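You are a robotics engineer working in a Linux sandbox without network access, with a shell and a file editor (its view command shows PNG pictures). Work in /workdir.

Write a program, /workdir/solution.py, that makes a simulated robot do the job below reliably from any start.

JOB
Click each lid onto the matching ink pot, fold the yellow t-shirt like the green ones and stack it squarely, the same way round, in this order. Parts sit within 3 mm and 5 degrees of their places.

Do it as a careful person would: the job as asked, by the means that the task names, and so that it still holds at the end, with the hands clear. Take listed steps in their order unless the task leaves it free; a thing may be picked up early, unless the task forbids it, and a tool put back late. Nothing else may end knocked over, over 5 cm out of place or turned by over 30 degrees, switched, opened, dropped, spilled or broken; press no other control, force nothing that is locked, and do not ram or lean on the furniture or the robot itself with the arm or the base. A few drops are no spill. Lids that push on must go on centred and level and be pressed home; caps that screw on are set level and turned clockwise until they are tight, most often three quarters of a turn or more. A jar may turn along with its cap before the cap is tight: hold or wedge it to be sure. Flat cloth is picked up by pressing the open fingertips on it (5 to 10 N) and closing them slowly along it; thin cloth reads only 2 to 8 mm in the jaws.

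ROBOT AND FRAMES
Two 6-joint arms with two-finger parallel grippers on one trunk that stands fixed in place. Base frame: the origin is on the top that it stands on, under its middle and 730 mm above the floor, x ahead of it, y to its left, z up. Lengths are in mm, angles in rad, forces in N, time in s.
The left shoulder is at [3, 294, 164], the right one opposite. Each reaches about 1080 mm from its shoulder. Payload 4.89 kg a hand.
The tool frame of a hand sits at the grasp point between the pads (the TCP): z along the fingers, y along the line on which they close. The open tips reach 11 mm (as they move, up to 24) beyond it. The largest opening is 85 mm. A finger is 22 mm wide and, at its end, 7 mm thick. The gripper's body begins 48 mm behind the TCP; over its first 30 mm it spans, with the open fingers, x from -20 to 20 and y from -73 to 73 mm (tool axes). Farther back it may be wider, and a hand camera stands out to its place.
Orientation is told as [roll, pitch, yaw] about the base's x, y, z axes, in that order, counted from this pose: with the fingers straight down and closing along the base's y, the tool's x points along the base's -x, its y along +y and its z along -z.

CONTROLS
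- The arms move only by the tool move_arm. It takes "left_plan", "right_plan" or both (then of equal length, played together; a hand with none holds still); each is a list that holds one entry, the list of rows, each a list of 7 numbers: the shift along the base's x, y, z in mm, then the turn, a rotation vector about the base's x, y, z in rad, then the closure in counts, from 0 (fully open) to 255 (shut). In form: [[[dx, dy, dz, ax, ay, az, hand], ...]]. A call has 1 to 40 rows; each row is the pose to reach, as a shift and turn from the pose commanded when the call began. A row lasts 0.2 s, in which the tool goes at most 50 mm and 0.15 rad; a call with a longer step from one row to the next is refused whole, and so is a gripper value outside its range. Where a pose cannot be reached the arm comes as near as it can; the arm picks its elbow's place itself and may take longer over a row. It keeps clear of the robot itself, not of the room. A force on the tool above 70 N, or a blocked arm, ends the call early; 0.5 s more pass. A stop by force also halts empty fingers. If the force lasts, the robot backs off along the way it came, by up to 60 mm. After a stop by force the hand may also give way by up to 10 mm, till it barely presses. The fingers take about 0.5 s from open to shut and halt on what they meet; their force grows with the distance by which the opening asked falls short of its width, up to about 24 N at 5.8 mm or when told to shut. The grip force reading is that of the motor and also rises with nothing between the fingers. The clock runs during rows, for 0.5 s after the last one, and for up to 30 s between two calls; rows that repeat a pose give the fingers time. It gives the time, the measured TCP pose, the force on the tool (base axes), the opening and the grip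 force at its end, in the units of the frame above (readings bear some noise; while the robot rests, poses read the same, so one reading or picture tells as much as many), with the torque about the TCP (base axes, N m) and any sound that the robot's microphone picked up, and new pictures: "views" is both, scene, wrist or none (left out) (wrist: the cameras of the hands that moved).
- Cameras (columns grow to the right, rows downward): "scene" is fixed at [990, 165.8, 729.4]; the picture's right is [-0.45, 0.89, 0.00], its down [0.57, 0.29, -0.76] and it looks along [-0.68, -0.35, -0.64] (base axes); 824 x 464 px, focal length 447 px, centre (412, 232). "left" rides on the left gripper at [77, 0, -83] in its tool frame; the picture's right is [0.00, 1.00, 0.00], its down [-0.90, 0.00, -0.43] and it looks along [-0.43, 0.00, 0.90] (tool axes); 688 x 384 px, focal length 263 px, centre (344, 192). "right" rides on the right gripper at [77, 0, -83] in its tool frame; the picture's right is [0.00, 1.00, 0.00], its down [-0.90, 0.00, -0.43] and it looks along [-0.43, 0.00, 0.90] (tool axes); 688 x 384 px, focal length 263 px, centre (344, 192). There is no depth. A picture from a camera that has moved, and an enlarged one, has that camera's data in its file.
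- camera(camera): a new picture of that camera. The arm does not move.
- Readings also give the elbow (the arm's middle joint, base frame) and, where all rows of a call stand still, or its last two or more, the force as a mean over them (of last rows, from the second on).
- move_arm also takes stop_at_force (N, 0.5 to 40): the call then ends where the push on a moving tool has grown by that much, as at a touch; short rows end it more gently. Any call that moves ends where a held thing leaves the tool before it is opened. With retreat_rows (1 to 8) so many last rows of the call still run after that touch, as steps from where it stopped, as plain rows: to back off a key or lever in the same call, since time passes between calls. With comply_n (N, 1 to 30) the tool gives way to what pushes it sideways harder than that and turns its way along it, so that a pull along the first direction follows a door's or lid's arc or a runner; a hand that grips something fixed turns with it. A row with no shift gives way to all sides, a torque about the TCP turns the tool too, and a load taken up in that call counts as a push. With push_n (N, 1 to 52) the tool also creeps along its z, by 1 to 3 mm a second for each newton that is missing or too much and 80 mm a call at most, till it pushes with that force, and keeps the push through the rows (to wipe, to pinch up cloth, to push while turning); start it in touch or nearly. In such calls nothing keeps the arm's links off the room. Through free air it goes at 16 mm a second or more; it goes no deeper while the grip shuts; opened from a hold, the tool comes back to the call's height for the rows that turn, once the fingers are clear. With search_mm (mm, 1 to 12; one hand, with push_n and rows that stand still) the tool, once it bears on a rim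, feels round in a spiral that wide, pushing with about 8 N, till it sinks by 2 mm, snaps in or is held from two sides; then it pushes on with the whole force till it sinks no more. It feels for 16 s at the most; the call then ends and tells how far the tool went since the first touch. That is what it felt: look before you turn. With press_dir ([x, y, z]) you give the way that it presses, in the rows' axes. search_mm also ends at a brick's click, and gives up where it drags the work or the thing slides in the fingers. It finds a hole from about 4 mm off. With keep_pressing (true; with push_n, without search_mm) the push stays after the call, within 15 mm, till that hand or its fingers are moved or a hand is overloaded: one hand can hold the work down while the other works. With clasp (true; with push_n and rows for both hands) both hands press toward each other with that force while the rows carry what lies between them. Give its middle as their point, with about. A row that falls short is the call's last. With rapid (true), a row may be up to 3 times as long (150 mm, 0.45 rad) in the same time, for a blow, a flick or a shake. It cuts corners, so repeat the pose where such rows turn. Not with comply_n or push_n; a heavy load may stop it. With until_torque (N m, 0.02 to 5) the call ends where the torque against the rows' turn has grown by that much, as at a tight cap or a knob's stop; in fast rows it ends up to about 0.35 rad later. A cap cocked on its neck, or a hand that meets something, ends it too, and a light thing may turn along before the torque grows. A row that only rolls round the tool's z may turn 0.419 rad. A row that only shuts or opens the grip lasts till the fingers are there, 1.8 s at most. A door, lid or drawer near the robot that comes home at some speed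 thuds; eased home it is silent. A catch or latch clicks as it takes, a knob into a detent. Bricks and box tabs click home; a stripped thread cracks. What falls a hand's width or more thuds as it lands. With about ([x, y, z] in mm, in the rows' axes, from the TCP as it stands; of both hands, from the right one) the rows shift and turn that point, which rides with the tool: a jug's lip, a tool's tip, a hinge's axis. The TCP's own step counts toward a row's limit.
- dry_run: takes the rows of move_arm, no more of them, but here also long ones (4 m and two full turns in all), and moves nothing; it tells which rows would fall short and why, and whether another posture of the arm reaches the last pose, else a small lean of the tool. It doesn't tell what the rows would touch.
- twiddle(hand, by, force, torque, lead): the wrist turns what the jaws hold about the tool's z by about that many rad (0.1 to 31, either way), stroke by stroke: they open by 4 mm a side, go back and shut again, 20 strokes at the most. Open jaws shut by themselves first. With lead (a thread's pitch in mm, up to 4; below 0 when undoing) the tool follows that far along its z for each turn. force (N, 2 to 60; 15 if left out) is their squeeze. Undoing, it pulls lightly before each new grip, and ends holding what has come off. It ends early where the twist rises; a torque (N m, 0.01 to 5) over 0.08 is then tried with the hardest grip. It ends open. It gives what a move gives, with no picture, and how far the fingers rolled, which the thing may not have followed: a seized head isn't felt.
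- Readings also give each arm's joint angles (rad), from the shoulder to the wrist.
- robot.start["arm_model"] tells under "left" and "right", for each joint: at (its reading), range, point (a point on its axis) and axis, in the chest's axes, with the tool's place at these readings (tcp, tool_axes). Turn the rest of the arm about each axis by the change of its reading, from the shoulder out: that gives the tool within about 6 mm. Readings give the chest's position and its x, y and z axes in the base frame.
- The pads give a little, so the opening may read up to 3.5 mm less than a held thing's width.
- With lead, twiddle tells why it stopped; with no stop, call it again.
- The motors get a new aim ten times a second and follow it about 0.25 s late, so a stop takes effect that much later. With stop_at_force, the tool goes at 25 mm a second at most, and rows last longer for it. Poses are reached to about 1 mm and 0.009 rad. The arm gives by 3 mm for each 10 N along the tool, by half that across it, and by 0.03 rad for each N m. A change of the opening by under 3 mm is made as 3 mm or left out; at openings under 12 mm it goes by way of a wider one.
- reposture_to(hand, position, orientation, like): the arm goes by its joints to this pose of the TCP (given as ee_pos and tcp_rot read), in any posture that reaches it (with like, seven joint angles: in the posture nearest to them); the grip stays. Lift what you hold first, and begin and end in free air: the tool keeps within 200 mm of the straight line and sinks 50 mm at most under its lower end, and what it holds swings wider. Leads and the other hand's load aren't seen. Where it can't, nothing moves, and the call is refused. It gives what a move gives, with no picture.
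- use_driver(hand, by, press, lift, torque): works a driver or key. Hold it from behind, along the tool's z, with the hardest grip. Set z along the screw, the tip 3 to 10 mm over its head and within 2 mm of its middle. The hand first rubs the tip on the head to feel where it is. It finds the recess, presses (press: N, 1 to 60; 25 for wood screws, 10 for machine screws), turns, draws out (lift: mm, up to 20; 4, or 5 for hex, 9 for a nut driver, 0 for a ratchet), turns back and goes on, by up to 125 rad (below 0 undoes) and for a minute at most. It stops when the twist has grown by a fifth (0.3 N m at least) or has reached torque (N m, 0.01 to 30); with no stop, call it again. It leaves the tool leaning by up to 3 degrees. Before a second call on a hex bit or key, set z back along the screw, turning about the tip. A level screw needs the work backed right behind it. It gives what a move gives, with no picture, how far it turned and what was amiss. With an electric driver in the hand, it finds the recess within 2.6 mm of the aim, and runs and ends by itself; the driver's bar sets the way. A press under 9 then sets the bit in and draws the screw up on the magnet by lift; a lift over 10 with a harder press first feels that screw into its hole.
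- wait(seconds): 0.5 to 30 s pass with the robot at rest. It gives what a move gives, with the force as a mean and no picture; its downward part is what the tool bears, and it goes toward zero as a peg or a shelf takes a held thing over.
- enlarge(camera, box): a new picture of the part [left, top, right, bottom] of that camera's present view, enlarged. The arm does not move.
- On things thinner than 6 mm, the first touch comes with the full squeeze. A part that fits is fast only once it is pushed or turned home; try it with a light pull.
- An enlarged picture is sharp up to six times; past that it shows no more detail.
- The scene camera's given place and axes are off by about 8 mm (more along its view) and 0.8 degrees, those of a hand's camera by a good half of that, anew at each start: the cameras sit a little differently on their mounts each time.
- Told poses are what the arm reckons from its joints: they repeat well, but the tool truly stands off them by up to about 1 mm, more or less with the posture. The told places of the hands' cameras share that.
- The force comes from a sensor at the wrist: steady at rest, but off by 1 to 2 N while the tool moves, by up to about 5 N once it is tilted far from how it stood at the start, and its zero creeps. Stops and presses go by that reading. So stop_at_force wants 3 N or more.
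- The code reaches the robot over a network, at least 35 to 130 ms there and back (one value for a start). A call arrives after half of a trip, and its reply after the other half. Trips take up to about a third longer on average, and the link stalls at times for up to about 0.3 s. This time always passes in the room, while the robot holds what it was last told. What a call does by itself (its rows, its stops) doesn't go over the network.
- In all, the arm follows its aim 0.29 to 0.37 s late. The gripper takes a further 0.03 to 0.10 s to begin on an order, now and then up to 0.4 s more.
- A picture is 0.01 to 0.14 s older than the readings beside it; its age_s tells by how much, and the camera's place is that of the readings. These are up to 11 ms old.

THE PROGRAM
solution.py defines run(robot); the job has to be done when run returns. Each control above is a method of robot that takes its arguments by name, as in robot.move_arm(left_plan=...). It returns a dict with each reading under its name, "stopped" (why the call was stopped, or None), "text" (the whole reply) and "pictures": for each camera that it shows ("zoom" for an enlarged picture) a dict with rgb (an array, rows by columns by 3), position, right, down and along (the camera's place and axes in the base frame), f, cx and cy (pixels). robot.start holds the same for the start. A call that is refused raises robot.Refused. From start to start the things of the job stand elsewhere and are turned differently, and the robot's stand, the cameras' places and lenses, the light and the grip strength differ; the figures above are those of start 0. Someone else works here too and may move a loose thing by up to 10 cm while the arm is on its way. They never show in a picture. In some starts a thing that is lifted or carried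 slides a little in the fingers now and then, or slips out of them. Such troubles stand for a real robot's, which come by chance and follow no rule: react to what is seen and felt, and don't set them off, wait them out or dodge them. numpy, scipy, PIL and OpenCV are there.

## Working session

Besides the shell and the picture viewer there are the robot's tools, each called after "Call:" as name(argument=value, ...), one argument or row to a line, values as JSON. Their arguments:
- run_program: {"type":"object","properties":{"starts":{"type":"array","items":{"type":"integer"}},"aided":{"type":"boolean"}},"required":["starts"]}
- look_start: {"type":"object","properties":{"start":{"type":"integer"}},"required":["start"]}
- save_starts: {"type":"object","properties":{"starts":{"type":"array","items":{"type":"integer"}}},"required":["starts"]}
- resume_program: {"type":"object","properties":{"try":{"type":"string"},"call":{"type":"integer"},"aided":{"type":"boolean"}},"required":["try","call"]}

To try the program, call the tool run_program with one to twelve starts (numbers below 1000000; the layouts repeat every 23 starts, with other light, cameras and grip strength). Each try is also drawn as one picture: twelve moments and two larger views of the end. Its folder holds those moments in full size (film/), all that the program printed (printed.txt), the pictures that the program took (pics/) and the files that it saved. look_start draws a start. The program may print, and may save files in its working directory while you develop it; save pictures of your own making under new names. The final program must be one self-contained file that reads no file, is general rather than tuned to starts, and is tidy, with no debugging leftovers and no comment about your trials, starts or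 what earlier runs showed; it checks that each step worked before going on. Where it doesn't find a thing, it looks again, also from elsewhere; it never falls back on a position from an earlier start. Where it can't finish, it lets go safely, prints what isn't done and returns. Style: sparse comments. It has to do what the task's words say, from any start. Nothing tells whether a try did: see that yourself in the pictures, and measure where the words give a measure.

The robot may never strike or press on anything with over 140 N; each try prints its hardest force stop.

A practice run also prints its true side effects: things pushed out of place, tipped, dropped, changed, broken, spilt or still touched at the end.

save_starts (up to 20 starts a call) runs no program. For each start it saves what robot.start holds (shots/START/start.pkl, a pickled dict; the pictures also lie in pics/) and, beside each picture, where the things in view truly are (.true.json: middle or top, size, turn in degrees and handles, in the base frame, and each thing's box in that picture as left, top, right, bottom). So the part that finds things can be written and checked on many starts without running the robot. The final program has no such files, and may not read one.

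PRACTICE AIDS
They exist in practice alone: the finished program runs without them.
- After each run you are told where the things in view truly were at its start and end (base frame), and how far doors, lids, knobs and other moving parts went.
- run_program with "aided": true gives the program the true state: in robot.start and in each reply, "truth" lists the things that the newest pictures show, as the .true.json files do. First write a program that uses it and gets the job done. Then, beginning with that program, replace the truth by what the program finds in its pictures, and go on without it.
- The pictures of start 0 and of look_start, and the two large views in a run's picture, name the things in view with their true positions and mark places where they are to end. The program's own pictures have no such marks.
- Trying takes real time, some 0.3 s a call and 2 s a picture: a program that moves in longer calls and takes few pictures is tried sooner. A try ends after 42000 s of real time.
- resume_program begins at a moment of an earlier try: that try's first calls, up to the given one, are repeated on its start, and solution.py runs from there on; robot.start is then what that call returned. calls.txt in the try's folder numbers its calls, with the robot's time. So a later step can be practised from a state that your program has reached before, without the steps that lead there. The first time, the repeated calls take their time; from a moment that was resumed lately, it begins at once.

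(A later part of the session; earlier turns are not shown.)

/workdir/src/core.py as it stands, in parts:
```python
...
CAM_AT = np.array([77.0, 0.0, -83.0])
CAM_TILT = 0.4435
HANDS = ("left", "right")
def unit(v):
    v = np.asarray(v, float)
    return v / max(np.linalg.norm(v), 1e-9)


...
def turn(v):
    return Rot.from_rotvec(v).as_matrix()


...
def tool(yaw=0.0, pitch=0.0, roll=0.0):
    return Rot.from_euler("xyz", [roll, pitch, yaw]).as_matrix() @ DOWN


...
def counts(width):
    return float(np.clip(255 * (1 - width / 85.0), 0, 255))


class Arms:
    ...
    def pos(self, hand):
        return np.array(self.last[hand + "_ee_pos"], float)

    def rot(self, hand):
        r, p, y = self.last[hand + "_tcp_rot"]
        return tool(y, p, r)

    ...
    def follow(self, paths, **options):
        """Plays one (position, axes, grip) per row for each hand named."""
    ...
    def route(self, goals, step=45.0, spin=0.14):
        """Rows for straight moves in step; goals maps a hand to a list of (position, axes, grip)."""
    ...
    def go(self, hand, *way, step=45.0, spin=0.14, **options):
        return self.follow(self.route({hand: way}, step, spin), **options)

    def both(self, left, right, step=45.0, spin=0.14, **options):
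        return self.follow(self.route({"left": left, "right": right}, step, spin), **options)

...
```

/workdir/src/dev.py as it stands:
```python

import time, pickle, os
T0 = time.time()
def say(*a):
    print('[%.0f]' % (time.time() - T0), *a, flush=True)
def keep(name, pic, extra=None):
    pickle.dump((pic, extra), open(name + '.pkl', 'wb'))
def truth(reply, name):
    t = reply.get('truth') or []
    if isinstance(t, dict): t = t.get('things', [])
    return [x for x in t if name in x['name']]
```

Call:
run_program(
  starts=[2],
  aided=true,
)

```text
start 2: the program ran to its end; ended at 5 s after 6 calls; force stops 0; side effects: none; picture: runs/003_start2/film.png
truly, at the start (base frame, mm): ink pot strip middle [571.0, 111.0, 21.0], turned 107.0 degrees; green pot lid middle [486.0, 173.0, 11.0], turned 107.0 degrees; blue pot lid middle [697.0, 220.0, 11.0], turned -17.0 degrees; red pot lid middle [426.0, 154.0, 11.0], turned 107.0 degrees; purple pot lid middle [607.0, 210.0, 11.0], turned 107.0 degrees; black pot lid middle [547.0, 191.0, 11.0], turned 107.0 degrees; yellow t-shirt middle [323.0, -590.0, 33.0], its own corners (two of the hem, then the upper outer ends) [[276.0, -573.0, 1.0], [342.0, -577.0, 1.0], [409.0, -574.0, 1.0], [258.0, -628.0, 1.0]], the middle of its top edge [367.0, -587.0, 39.0], 18% lying open; inking mat middle [559.0, 151.0, 3.0], turned 107.0 degrees; folded green t-shirt middle [611.0, -579.0, 31.0], turned 93.0 degrees; folded green t-shirt middle [612.0, -584.0, 10.0], turned 90.0 degrees
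truly, at the end (base frame, mm): ink pot strip middle [571.0, 111.0, 21.0], turned 107.0 degrees; green pot lid middle [486.0, 173.0, 11.0], turned 107.0 degrees; blue pot lid middle [697.0, 220.0, 11.0], turned -17.0 degrees; red pot lid middle [426.0, 154.0, 11.0], turned 107.0 degrees; purple pot lid middle [607.0, 210.0, 11.0], turned 107.0 degrees; black pot lid middle [547.0, 191.0, 11.0], turned 107.0 degrees; yellow t-shirt middle [323.0, -590.0, 33.0], its own corners (two of the hem, then the upper outer ends) [[276.0, -573.0, 1.0], [342.0, -577.0, 1.0], [409.0, -574.0, 1.0], [258.0, -628.0, 1.0]], the middle of its top edge [367.0, -587.0, 39.0], 18% lying open; inking mat middle [559.0, 151.0, 3.0], turned 107.0 degrees; folded green t-shirt middle [611.0, -579.0, 31.0], turned 93.0 degrees; folded green t-shirt middle [612.0, -584.0, 10.0], turned 90.0 degrees
.0, 19.0], [127.0, -738.0, 22.0]], 'top_z': 69.0, 'own_corners': [[109.0, -547.0, 7.0], [-33.0, -656.0, 5.0], [-17.0, -635.0, 69.0], [150.0, -673.0, 1.0]], 'lies_open': 0.22}]
[4] 1.92 times; it has an f, cx and cy of its own (384, 688, 3) {'position': array([ 353.4, -589.6,  332.8]), 'right': array([0.0038, 1.    , 0.0027]), 'down': array([ 1.    , -0.0038,  0.0022]), 'along': array([ 0.0022,  0.0027, -1.    ]), 'f': 505.4, 'cx': 344.0, 'cy': 253.4, 'age_s': 0.039}
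[4] zoom
[6] 4.5
[7] zoom
[7] {'stopped': None, 'text': 'left hand would fall short: row 2, 3 (row 2: joint 3 at its end (1 is at the shoulder); short by 323.0 mm and 0.0 rad; no clear posture reaches the last pose from here)', 'left hand would fall short': 'row 2, 3 (row 2: joint 3 at its end (1 is at the shoulder); short by 323.0 mm and 0.0 rad; no clear posture reaches the last pose from here)', 'truth': [{'name': 'ink pot strip', 'centre': [571.0, 111.0, 21.0], 'size': [40.0, 256.0, 30.0], 'yaw': 107.0, 'tilt': 0, 'foot_top_z': [6.0, 36.0]}, {'name': 'green pot lid', 'centre': [486.0, 173.0, 11.0], 'size': [36.0, 36.0, 10.0], 'yaw': 107.0, 'tilt': 0, 'foot_top_z': [6.0, 17.0]}, {'name': 'blue pot lid', 'centre': [697.0, 220.0, 11.0], 'size': [36.0, 36.0, 10.0], 'yaw': -17.0, 'tilt': 0, 'foot_top_z': [6.0, 17.0]}, {'name': 'red pot lid', 'centre': [426.0, 154.0, 11.0], 'size': [36.0, 36.0, 10.0], 'yaw': 107.0, 'tilt': 0, 'foot_top_z': [6.0, 17.0]}, {'name': 'purple pot lid', 'centre': [607.0, 210.0, 11.0], 'size': [36.0, 36.0, 10.0], 'yaw': 107.0, 'tilt': 0, 'foot_top_z': [6.0, 17.0]}, {'name': 'black pot lid', 'centre': [547.0, 191.0, 11.0], 'size': [36.0, 36.0, 10.0], 'yaw': 107.0, 'tilt': 0, 'foot_top_z': [6.0, 17.0]}, {'name': 'yellow t-shirt', 'centre': [323.0, -590.0, 33.0], 'corners': [[354.0, -497.0, 2.0], [228.0, -558.0, 3.0], [295.0, -680.0, 49.0], [426.0, -583.0, 2.0]], 'top_z': 111.0, 'own_corners': [[276.0, -573.0, 1.0], [342.0, -577.0, 1.0], [409.0, -574.0, 1.0], [258.0, -628.0, 1.0]], 'lies_open': 0.18, 'neck': [367.0, -587.0, 39.0]}, {'name': 'inking mat', 'centre': [559.0, 151.0, 3.0], 'size': [150.0, 310.0, 6.0], 'yaw': 107.0, 'tilt': 0, 'foot_top_z': [0.0, 6.0]}, {'name': 'folded green t-shirt', 'centre': [611.0, -579.0, 31.0], 'size': [189.0, 229.0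, 21.0], 'yaw': 93.0, 'tilt': 0, 'foot_top_z': [21.0, 42.0]}, {'name': 'folded green t-shirt', 'centre': [612.0, -584.0, 10.0], 'size': [189.0, 229.0, 21.0], 'yaw': 90.0, 'tilt': 0, 'foot_top_z': [-2.0, 22.0]}], 'pictures': {}}
```

```bash
cd /workdir; ls -R runs/003_start2; cat runs/003_start2/calls.txt | cut -c1-300; cut -c1-200 runs/003_start2/printed.txt | head -30
```

```text
runs/003_start2:
calls.txt
film
film.png
pics
printed.txt
solution.py

runs/003_start2/film:
00_0s.png
01_0s.png
02_0s.png
03_2s.png
04_2s.png
05_2s.png
06_2s.png
07_2s.png
08_2s.png
09_5s.png
10_5s.png
11_5s.png

runs/003_start2/pics:
000_left.json
000_left.png
000_right.json
000_right.png
000_scene.json
000_scene.png
001_left.json
001_left.png
001_right.json
001_right.png
001_scene.json
001_scene.png
002_zoom.json
002_zoom.png
003_zoom.json
003_zoom.png
004_right.json
004_right.png
005_zoom.json
005_zoom.png
1 2.0 s move_arm
2 2.1 s enlarge
3 2.2 s enlarge
4 4.5 s move_arm
5 4.6 s enlarge
6 4.7 s dry_run
[0] [{'name': 'ink pot strip', 'centre': [571.0, 111.0, 21.0], 'size': [40.0, 256.0, 30.0], 'yaw': 107.0, 'tilt': 0, 'foot_top_z': [6.0, 36.0]}, {'name': 'green pot lid', 'centre': [486.0, 173.0, 11.0
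[0] /workdir/runs/003_start2
[3] time_s: 2.0
left_ee_pos: [634.8, 141.2, 172.8]
left_tcp_rot: [-0.006, 0.444, -0.005]
left_force: [1.2, -0.6, 0.2]
left_wrist_torque: [0.03, 0.14, -0.01]
left_grip_width: 85.1
left_grip_force: 0.1
left_joint angles: [0.204, 0.616, 0.0, 1.152, 1.333, 1.48, 0.182]
left_elbow: [299.0, 362.9, 511.0]
right_ee_pos: [386.8, -589.9, 225.1]
right_tcp_rot: [0.005, 0.439, -0.002]
right_force: [-0.4, 2.3, 0.5]
right_wrist_torque: [-0.31, -0.05, 0.15]
right_grip_width: 85.1
right_grip_force: 0.0
right_joint angles: [-0.672, -0.065, 0.0, 1.916, 1.497, 1.834, -0.621]
right_elbow: [42.8, -397.9, 588.1]
left joints allow a turn about the tool's z of: [3.142, -2.793]
right joints allow a turn about the tool's z of: [3.665, -2.443]
chest position: [-0.3, 0.0, 164.3]
chest axes: [[1.0, -0.0002, 0.0], [0.0002, 1.0, 0.0], [0.0, 0.0, 1.0]]
[3] [{'name': 'ink pot strip', 'centre': [571.0, 111.0, 21.0], 'size': [40.0, 256.0, 30.0], 'yaw': 107.0, 'tilt': 0, 'foot_top_z': [6.0, 36.0]}, {'name': 'green pot lid', 'centre': [486.0, 173.0, 11.0
[4] 1.92 times; it has an f, cx and cy of its own (384, 688, 3) {'position': array([ 353.4, -589.6,  332.8]), 'right': array([0.0038, 1.    , 0.0027]), 'down': array([ 1.    , -0.0038,  0.0022]), 'alo
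[4] zoom
[6] 4.5
[7] zoom
[7] {'stopped': None, 'text': 'left hand would fall short: row 2, 3 (row 2: joint 3 at its end (1 is at the shoulder); short by 323.0 mm and 0.0 rad; no clear posture reaches the last pose from here)'
```

View /workdir/runs/003_start2/film.png

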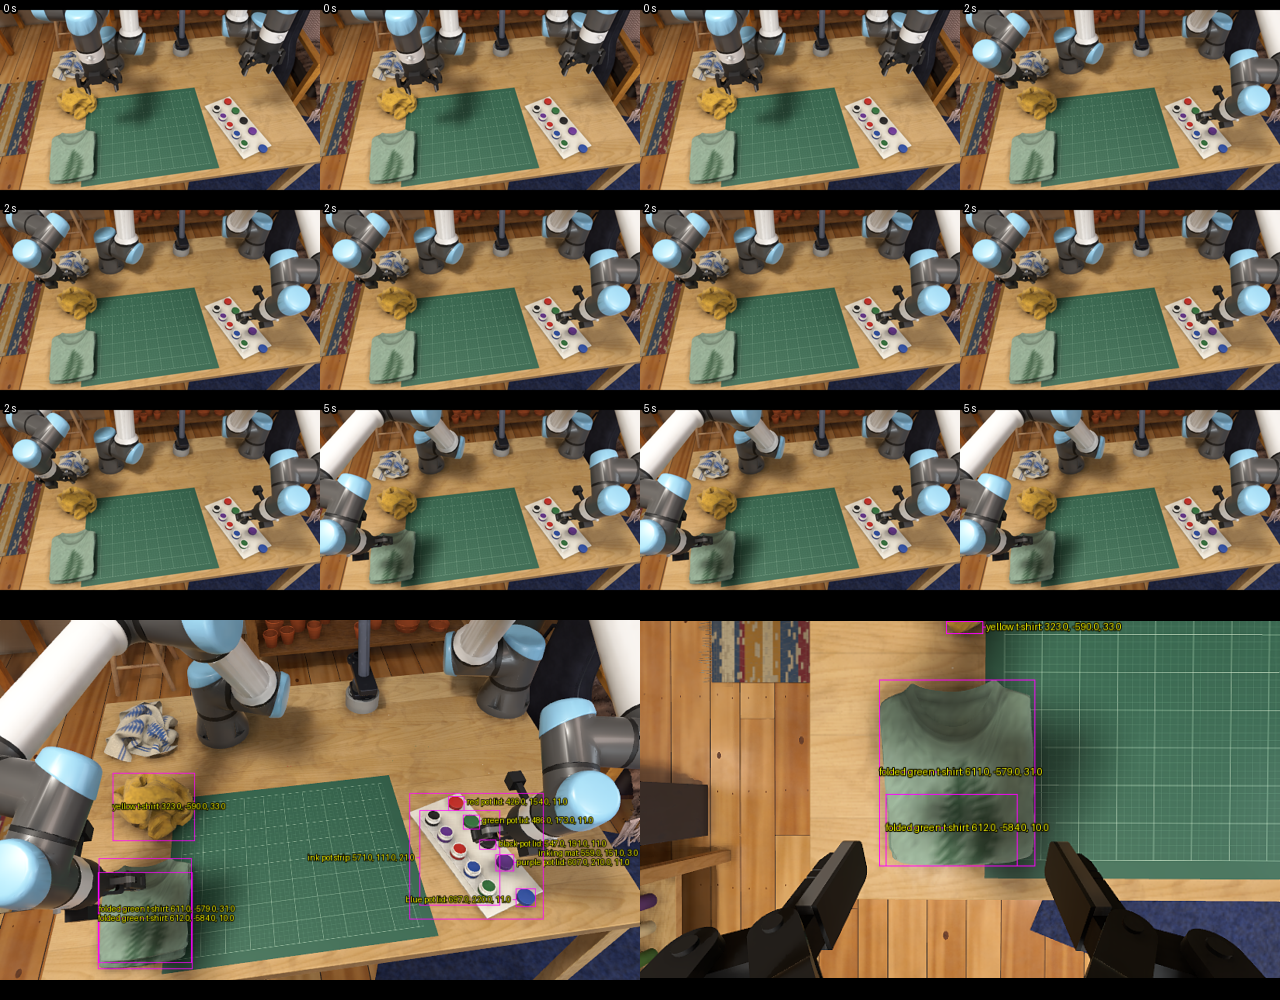

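```bash
cd /workdir; cat > mont.py <<'E'
import sys, cv2, numpy as np
# usage: mont.py out cols scale files...
out, cols, sc = sys.argv[1], int(sys.argv[2]), float(sys.argv[3])
ims = []
for f in sys.argv[4:]:
    im = cv2.imread(f)
    im = cv2.resize(im, None, fx=sc, fy=sc, interpolation=cv2.INTER_AREA if sc < 1 else cv2.INTER_CUBIC)
    p = f.split('/')
    lab = (p[1] + ' ' if p[0] == 'runs' else '') + p[-1][:-4]
    cv2.putText(im, lab, (3, 12), 0, 0.4, (0, 0, 0), 3); cv2.putText(im, lab, (3, 12), 0, 0.4, (255, 255, 255), 1)
    ims.append(im)
H = max(i.shape[0] for i in ims); W = max(i.shape[1] for i in ims)
rows = (len(ims) + cols - 1) // cols
M = np.zeros((rows * H, cols * W, 3), np.uint8)
for k, i in enumerate(ims):
    M[k // cols * H:k // cols * H + i.shape[0], k % cols * W:k % cols * W + i.shape[1]] = i
cv2.imwrite(out, M)
E
P=runs/003_start2/pics; python3 mont.py tmp/a.png 2 1 $P/002_zoom.png $P/003_zoom.png $P/005_zoom.png $P/001_right.png
```

```text
(no output)
```

View /workdir/tmp/a.png

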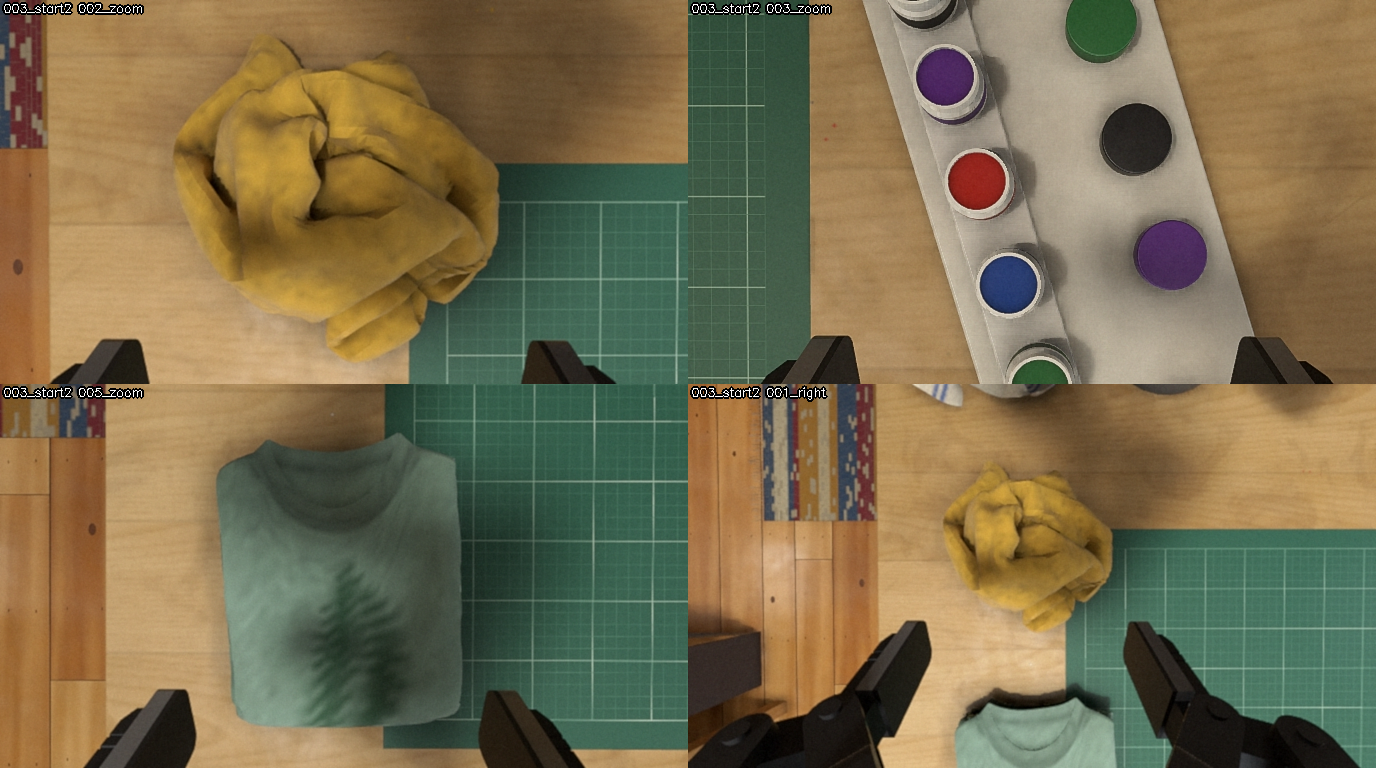

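```bash
cd /workdir; cat >> src/dev.py <<'E'
def ys(r, tag=''):
    t = truth(r, 'yellow')
    s = ''
    if t:
        t = t[0]
        s = 'own %s neck %s open %.2f top %.0f' % (np.array(t['own_corners']).astype(int).tolist(), np.array(t['neck']).astype(int).tolist(), t['lies_open'], t['top_z'])
    say(tag, 't=%.1f' % r['time_s'], r['stopped'] or '', ' '.join('%s %s w%.1f F%s' % (h[0], np.round(r[h + '_ee_pos']).astype(int).tolist(), r[h + '_grip_width'], r[h + '_force']) for h in HANDS), s)
E
cat > src/e2.py <<'E'

def run(robot):
    A = Arms(robot)
    c = np.array(truth(robot.start, 'yellow')[0]['centre'])
    R = tool(0)
    r = A.both([([450, 350, 350], R)], [([c[0], c[1], 200], R, counts(50))]); ys(r, 'over')
    r = A.go('right', ([c[0], c[1], 60],), step=20, views='both'); ys(r, 'down')
    r = A.go('right', (None, None, 255)); ys(r, 'shut')
    r = A.go('right', ([c[0], c[1], 300],), views='scene'); ys(r, 'up')
    r = A.go('right', ([c[0], c[1], 550],), ([520, -250, 600],), views='scene'); ys(r, 'up')
    Rl = turn([0, 0, -np.pi / 2]) @ tool(0, -(np.pi / 2 - CAM_TILT))
    r = A.go('left', ([500, 200, 400], Rl), views='both'); ys(r, 'side')
    r = robot.wait(seconds=3); ys(r, 'wait')
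    r = robot.camera(camera='left'); say('cam')
E
cat src/core.py src/dev.py src/e2.py > solution.py
```

```text
(no output)
```

Call:
run_program(
  starts=[2],
  aided=true,
)

```text
start 2: the program ran to its end; ended at 20 s after 8 calls; force stops 0; side effects: fern tee is still touched; picture: runs/004_start2/film.png
truly, at the start (base frame, mm): ink pot strip middle [571.0, 111.0, 21.0], turned 107.0 degrees; green pot lid middle [486.0, 173.0, 11.0], turned 107.0 degrees; blue pot lid middle [697.0, 220.0, 11.0], turned -17.0 degrees; red pot lid middle [426.0, 154.0, 11.0], turned 107.0 degrees; purple pot lid middle [607.0, 210.0, 11.0], turned 107.0 degrees; black pot lid middle [547.0, 191.0, 11.0], turned 107.0 degrees; yellow t-shirt middle [323.0, -590.0, 33.0], its own corners (two of the hem, then the upper outer ends) [[276.0, -573.0, 1.0], [342.0, -577.0, 1.0], [409.0, -574.0, 1.0], [258.0, -628.0, 1.0]], the middle of its top edge [367.0, -587.0, 39.0], 18% lying open; inking mat middle [559.0, 151.0, 3.0], turned 107.0 degrees; folded green t-shirt middle [611.0, -579.0, 31.0], turned 93.0 degrees; folded green t-shirt middle [612.0, -584.0, 10.0], turned 90.0 degrees
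truly, at the end (base frame, mm): ink pot strip middle [571.0, 111.0, 21.0], turned 107.0 degrees; green pot lid middle [486.0, 173.0, 11.0], turned 107.0 degrees; blue pot lid middle [697.0, 220.0, 11.0], turned -17.0 degrees; red pot lid middle [426.0, 154.0, 11.0], turned 107.0 degrees; purple pot lid middle [607.0, 210.0, 11.0], turned 107.0 degrees; black pot lid middle [547.0, 191.0, 11.0], turned 107.0 degrees; yellow t-shirt middle [509.0, -252.0, 459.0], its own corners (two of the hem, then the upper outer ends) [[476.0, -251.0, 290.0], [517.0, -257.0, 288.0], [543.0, -231.0, 434.0], [540.0, -305.0, 359.0]], the middle of its top edge [563.0, -189.0, 526.0], 13% lying open; inking mat middle [559.0, 151.0, 3.0], turned 107.0 degrees
[2] over t=2.3  l [450, 350, 350] w85.1 F[0.4, -0.4, 0.3] r [323, -590, 200] w50.4 F[0.1, 0.1, -0.5] own [[276, -573, 1], [342, -577, 1], [409, -574, 1], [258, -628, 1]] neck [367, -587, 39] open 0.18 top 111
[13] down t=4.5  l [450, 350, 350] w85.1 F[0.6, -0.4, 0.4] r [323, -590, 61] w50.4 F[0.1, -0.4, 0.9] own [[276, -574, 1], [341, -576, 1], [410, -574, 1], [258, -628, 1]] neck [369, -585, 31] open 0.19 top 77
[39] shut t=6.7  l [450, 350, 350] w85.1 F[0.5, -0.5, 0.4] r [324, -590, 60] w4.8 F[0.3, -1.2, 0.5] own [[276, -573, 1], [345, -567, 1], [411, -573, 1], [258, -628, 1]] neck [366, -584, 28] open 0.19 top 75
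[61] up t=8.6  l [450, 350, 350] w85.1 F[0.3, -0.1, 0.3] r [322, -590, 300] w4.8 F[-0.2, -0.5, -0.9] own [[268, -605, 3], [312, -587, 3], [345, -572, 133], [339, -645, 60]] neck [370, -532, 224] open 0.14 top 294
[97] up t=12.4  l [450, 350, 350] w85.1 F[0.5, -0.4, 0.4] r [520, -250, 600] w4.8 F[-0.1, 0.1, -1.2] own [[480, -218, 292], [522, -234, 289], [547, -225, 436], [540, -292, 357]] neck [564, -189, 526] open 0.14 top 594
[131] side t=16.0  l [500, 200, 401] w85.1 F[-0.5, 0.9, -1.5] r [521, -251, 600] w4.8 F[-0.4, -0.4, -1.4] own [[477, -251, 290], [517, -257, 289], [543, -231, 434], [540, -305, 359]] neck [563, -189, 526] open 0.13 top 594
[162] wait t=19.6  l [500, 201, 401] w85.1 F[-0.3, 0.8, -1.7] r [521, -251, 600] w4.8 F[-0.3, -0.5, -1.2] own [[476, -251, 290], [517, -257, 288], [543, -231, 434], [540, -305, 359]] neck [563, -189, 526] open 0.13 top 594
[164] cam
```

```bash
cd /workdir; P=runs/004_start2/pics; ls $P/*.png; python3 mont.py tmp/a.png 2 1 $P/001_right.png $P/002_scene.png $P/004_scene.png $P/005_left.png
```

```text
runs/004_start2/pics/000_left.png
runs/004_start2/pics/000_right.png
runs/004_start2/pics/000_scene.png
runs/004_start2/pics/002_right.png
runs/004_start2/pics/002_scene.png
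runs/004_start2/pics/004_scene.png
runs/004_start2/pics/005_scene.png
runs/004_start2/pics/006_left.png
runs/004_start2/pics/006_scene.png
runs/004_start2/pics/008_left.png[ WARN:0@0.006] global loadsave.cpp:275 findDecoder imread_('runs/004_start2/pics/001_right.png'): can't open/read file: check file path/integrity
Traceback (most recent call last):
  File "/workdir/mont.py", line 7, in <module>
    im = cv2.resize(im, None, fx=sc, fy=sc, interpolation=cv2.INTER_AREA if sc < 1 else cv2.INTER_CUBIC)
cv2.error: OpenCV(4.12.0) /io/opencv/modules/imgproc/src/resize.cpp:4208: error: (-215:Assertion failed) !ssize.empty() in function 'resize'
```

View /workdir/tmp/a.png

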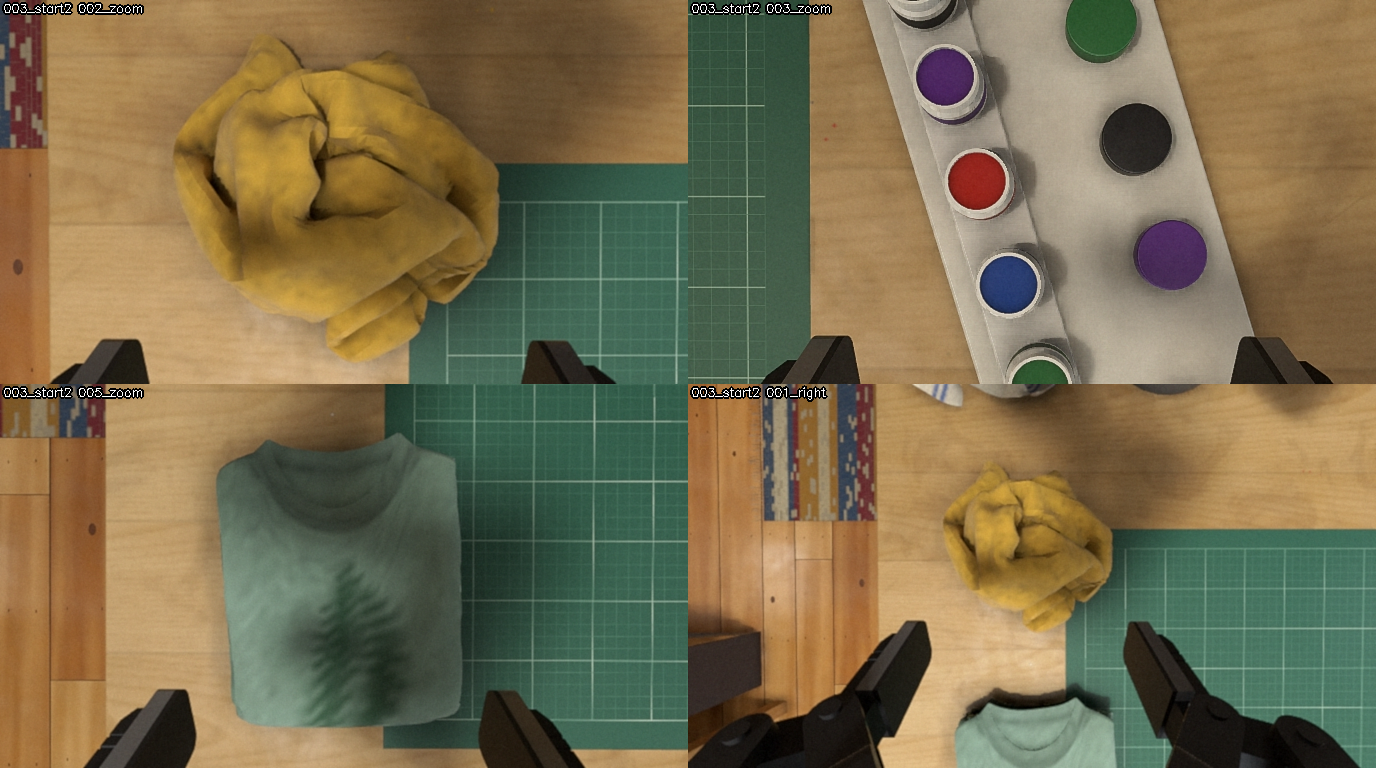

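```bash
cd /workdir; P=runs/004_start2/pics; python3 mont.py tmp/a.png 2 0.9 $P/004_scene.png $P/006_scene.png $P/002_right.png $P/008_left.png
```

```text
(no output)
```

View /workdir/tmp/a.png

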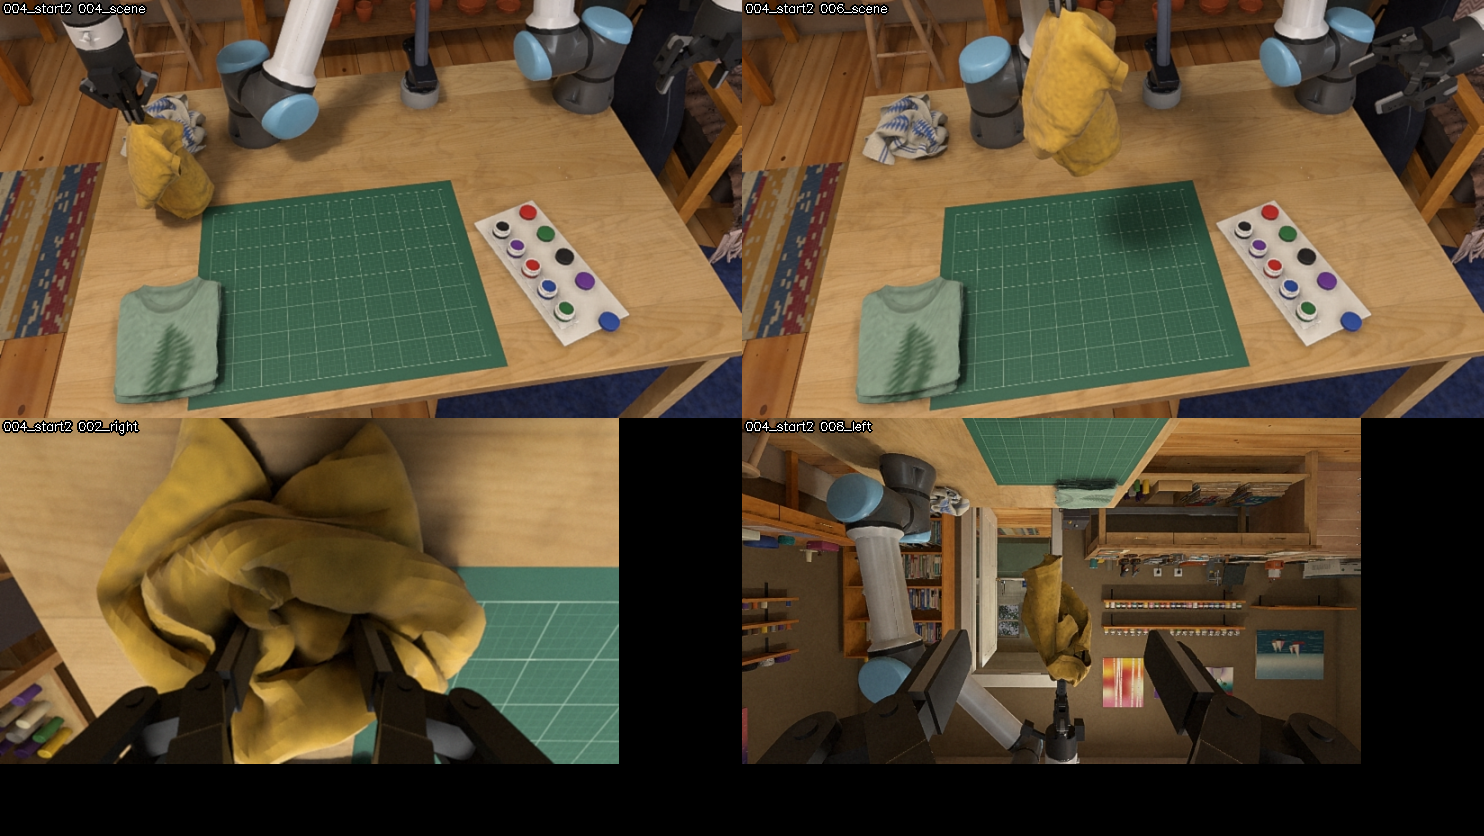

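```bash
cd /workdir; cat > src/vis.py <<'E'


def project(pic, points):
    d = np.asarray(points, float) - pic["position"]
    z = np.maximum(d @ pic["along"], 1e-6)
    return np.stack([pic["cx"] + pic["f"] * (d @ pic["right"]) / z, pic["cy"] + pic["f"] * (d @ pic["down"]) / z], -1)


def rays(pic, pixels):
    p = np.asarray(pixels, float)
    return (pic["along"] + (p[..., :1] - pic["cx"]) / pic["f"] * pic["right"]
            + (p[..., 1:] - pic["cy"]) / pic["f"] * pic["down"])


def on_plane(pic, pixels, z):
    d = rays(pic, pixels)
    return pic["position"] + d * (z - pic["position"][2]) / np.minimum(d[..., 2:], -1e-6)
E
cat src/core.py src/vis.py > lib.py
cat > tmp/o.py <<'E'
import sys; sys.path.insert(0,'/workdir')
from lib import *
import pickle
ims=[]
for s in [0,2,4,5,8,10,11,15,16,18,20,22]:
    d=pickle.load(open(f'shots/{s}/start.pkl','rb')); p=d['pictures']['scene']
    sc=4.
    X,Y=np.meshgrid(np.arange(-300,1000,sc),np.arange(-1000,700,sc),indexing='ij')
    uv=project(p,np.stack([X,Y,0*X],-1)).astype(np.float32)
    im=cv2.remap(p['rgb'],uv[...,0],uv[...,1],cv2.INTER_LINEAR)
    f=lambda x,y:(int((y+1000)/sc),int((x+300)/sc))
    for y in (420,-420):
        cv2.circle(im,f(60,y),int(900/sc),(255,0,0) if y>0 else (0,0,255),1); cv2.circle(im,f(60,y),int(75/sc),(255,255,255),1)
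    for x in range(-200,1000,200):
        for y in range(-800,700,200): cv2.circle(im,f(x,y),2 if (x or y) else 4,(0,255,255),-1)
    cv2.putText(im,str(s),(10,30),0,1,(255,0,0),2)
    ims.append(im)
cv2.imwrite('tmp/a.png',np.vstack([np.hstack(ims[i:i+4]) for i in (0,4,8)])[...,::-1])
E
python3 tmp/o.py
```

```text
(no output)
```

View /workdir/tmp/a.png

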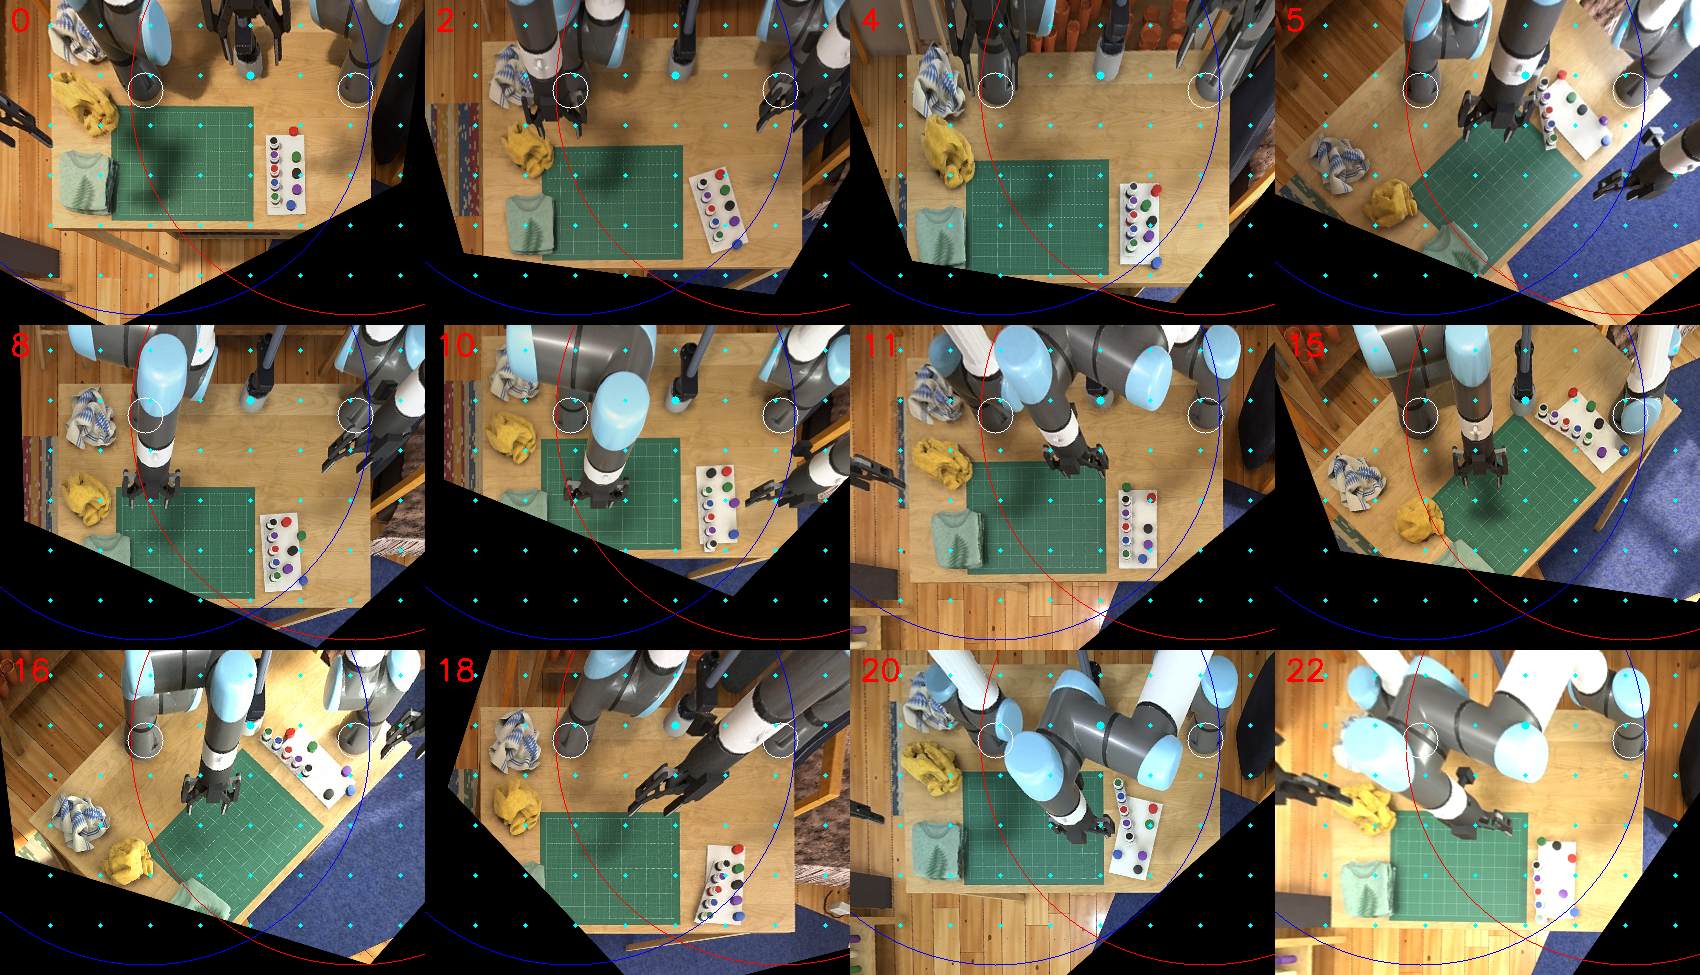

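```bash
cd /workdir; cat >> src/dev.py <<'E'
def start_no():
    return int(os.getcwd().split('start')[-1].split('_')[0])
def pinch(A, spots, width=40, push=7):
    """spots: hand -> (xy, R)"""
    A.follow(A.route({h: [([*p[:2], 90], R, counts(width)), ([*p[:2], 26], R)] for h, (p, R) in spots.items()}))
    g0 = counts(width)
    paths = {h: [(A.pos(h), A.rot(h), g) for g in [g0] * 4 + list(np.linspace(g0, 255, 6)[1:]) + [255]] for h in spots}
    return A.follow(paths, push_n=push)
def top_view(A, hand, p, h=520, other=None):
    R = tool(0, CAM_TILT)
    g = {hand: [(np.array([p[0], p[1], h]) - R @ CAM_AT, R, 0)]}
    if other: g.update(other)
    return A.follow(A.route(g), views='both')
E
cat > src/e3.py <<'E'

def run(robot):
    A = Arms(robot)
    c = np.array(truth(robot.start, 'yellow')[0]['centre'])
    g = np.array(truth(robot.start, 'folded')[0]['centre'])
    x = g[0] - 100
    R = tool(0)
    r = A.both([([450, 350, 350], R)], [([c[0], c[1], 200], R, counts(50)), ([c[0], c[1], 60],)]); ys(r, 'over')
    r = A.go('right', (None, None, 255)); ys(r, 'shut')
    r = A.go('right', ([c[0], c[1], 420],), ([x, -30, 420],), ([x, -30, 320],), ([x, -400, 50],), (None, None, 0), ([x, -400, 150],)); ys(r, 'laid')
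    r = top_view(A, 'right', [x + 50, -250]); ys(r, 'view')
    oc = np.array(truth(r, 'yellow')[0]['own_corners'])
    m = np.array(truth(r, 'yellow')[0]['centre'])
    k = int(oc[1][1] > oc[0][1])
    p = oc[k] + 15 * unit(m - oc[k])
    A.go('right', ([x, -500, 400], R))
    r = pinch(A, {'left': (p, R)}); ys(r, 'pinch')
    r = A.go('left', ([x, -100, 600],), views='both'); ys(r, 'up')
    r = A.go('left', ([x, -380, 560],), ([x, -50, 60],), (None, None, 0), ([x, 100, 350],)); ys(r, 'laid')
    r = top_view(A, 'right', [x + 50, -250]); ys(r, 'view')
E
cat src/core.py src/vis.py src/dev.py src/e3.py > solution.py
```

```text
(no output)
```

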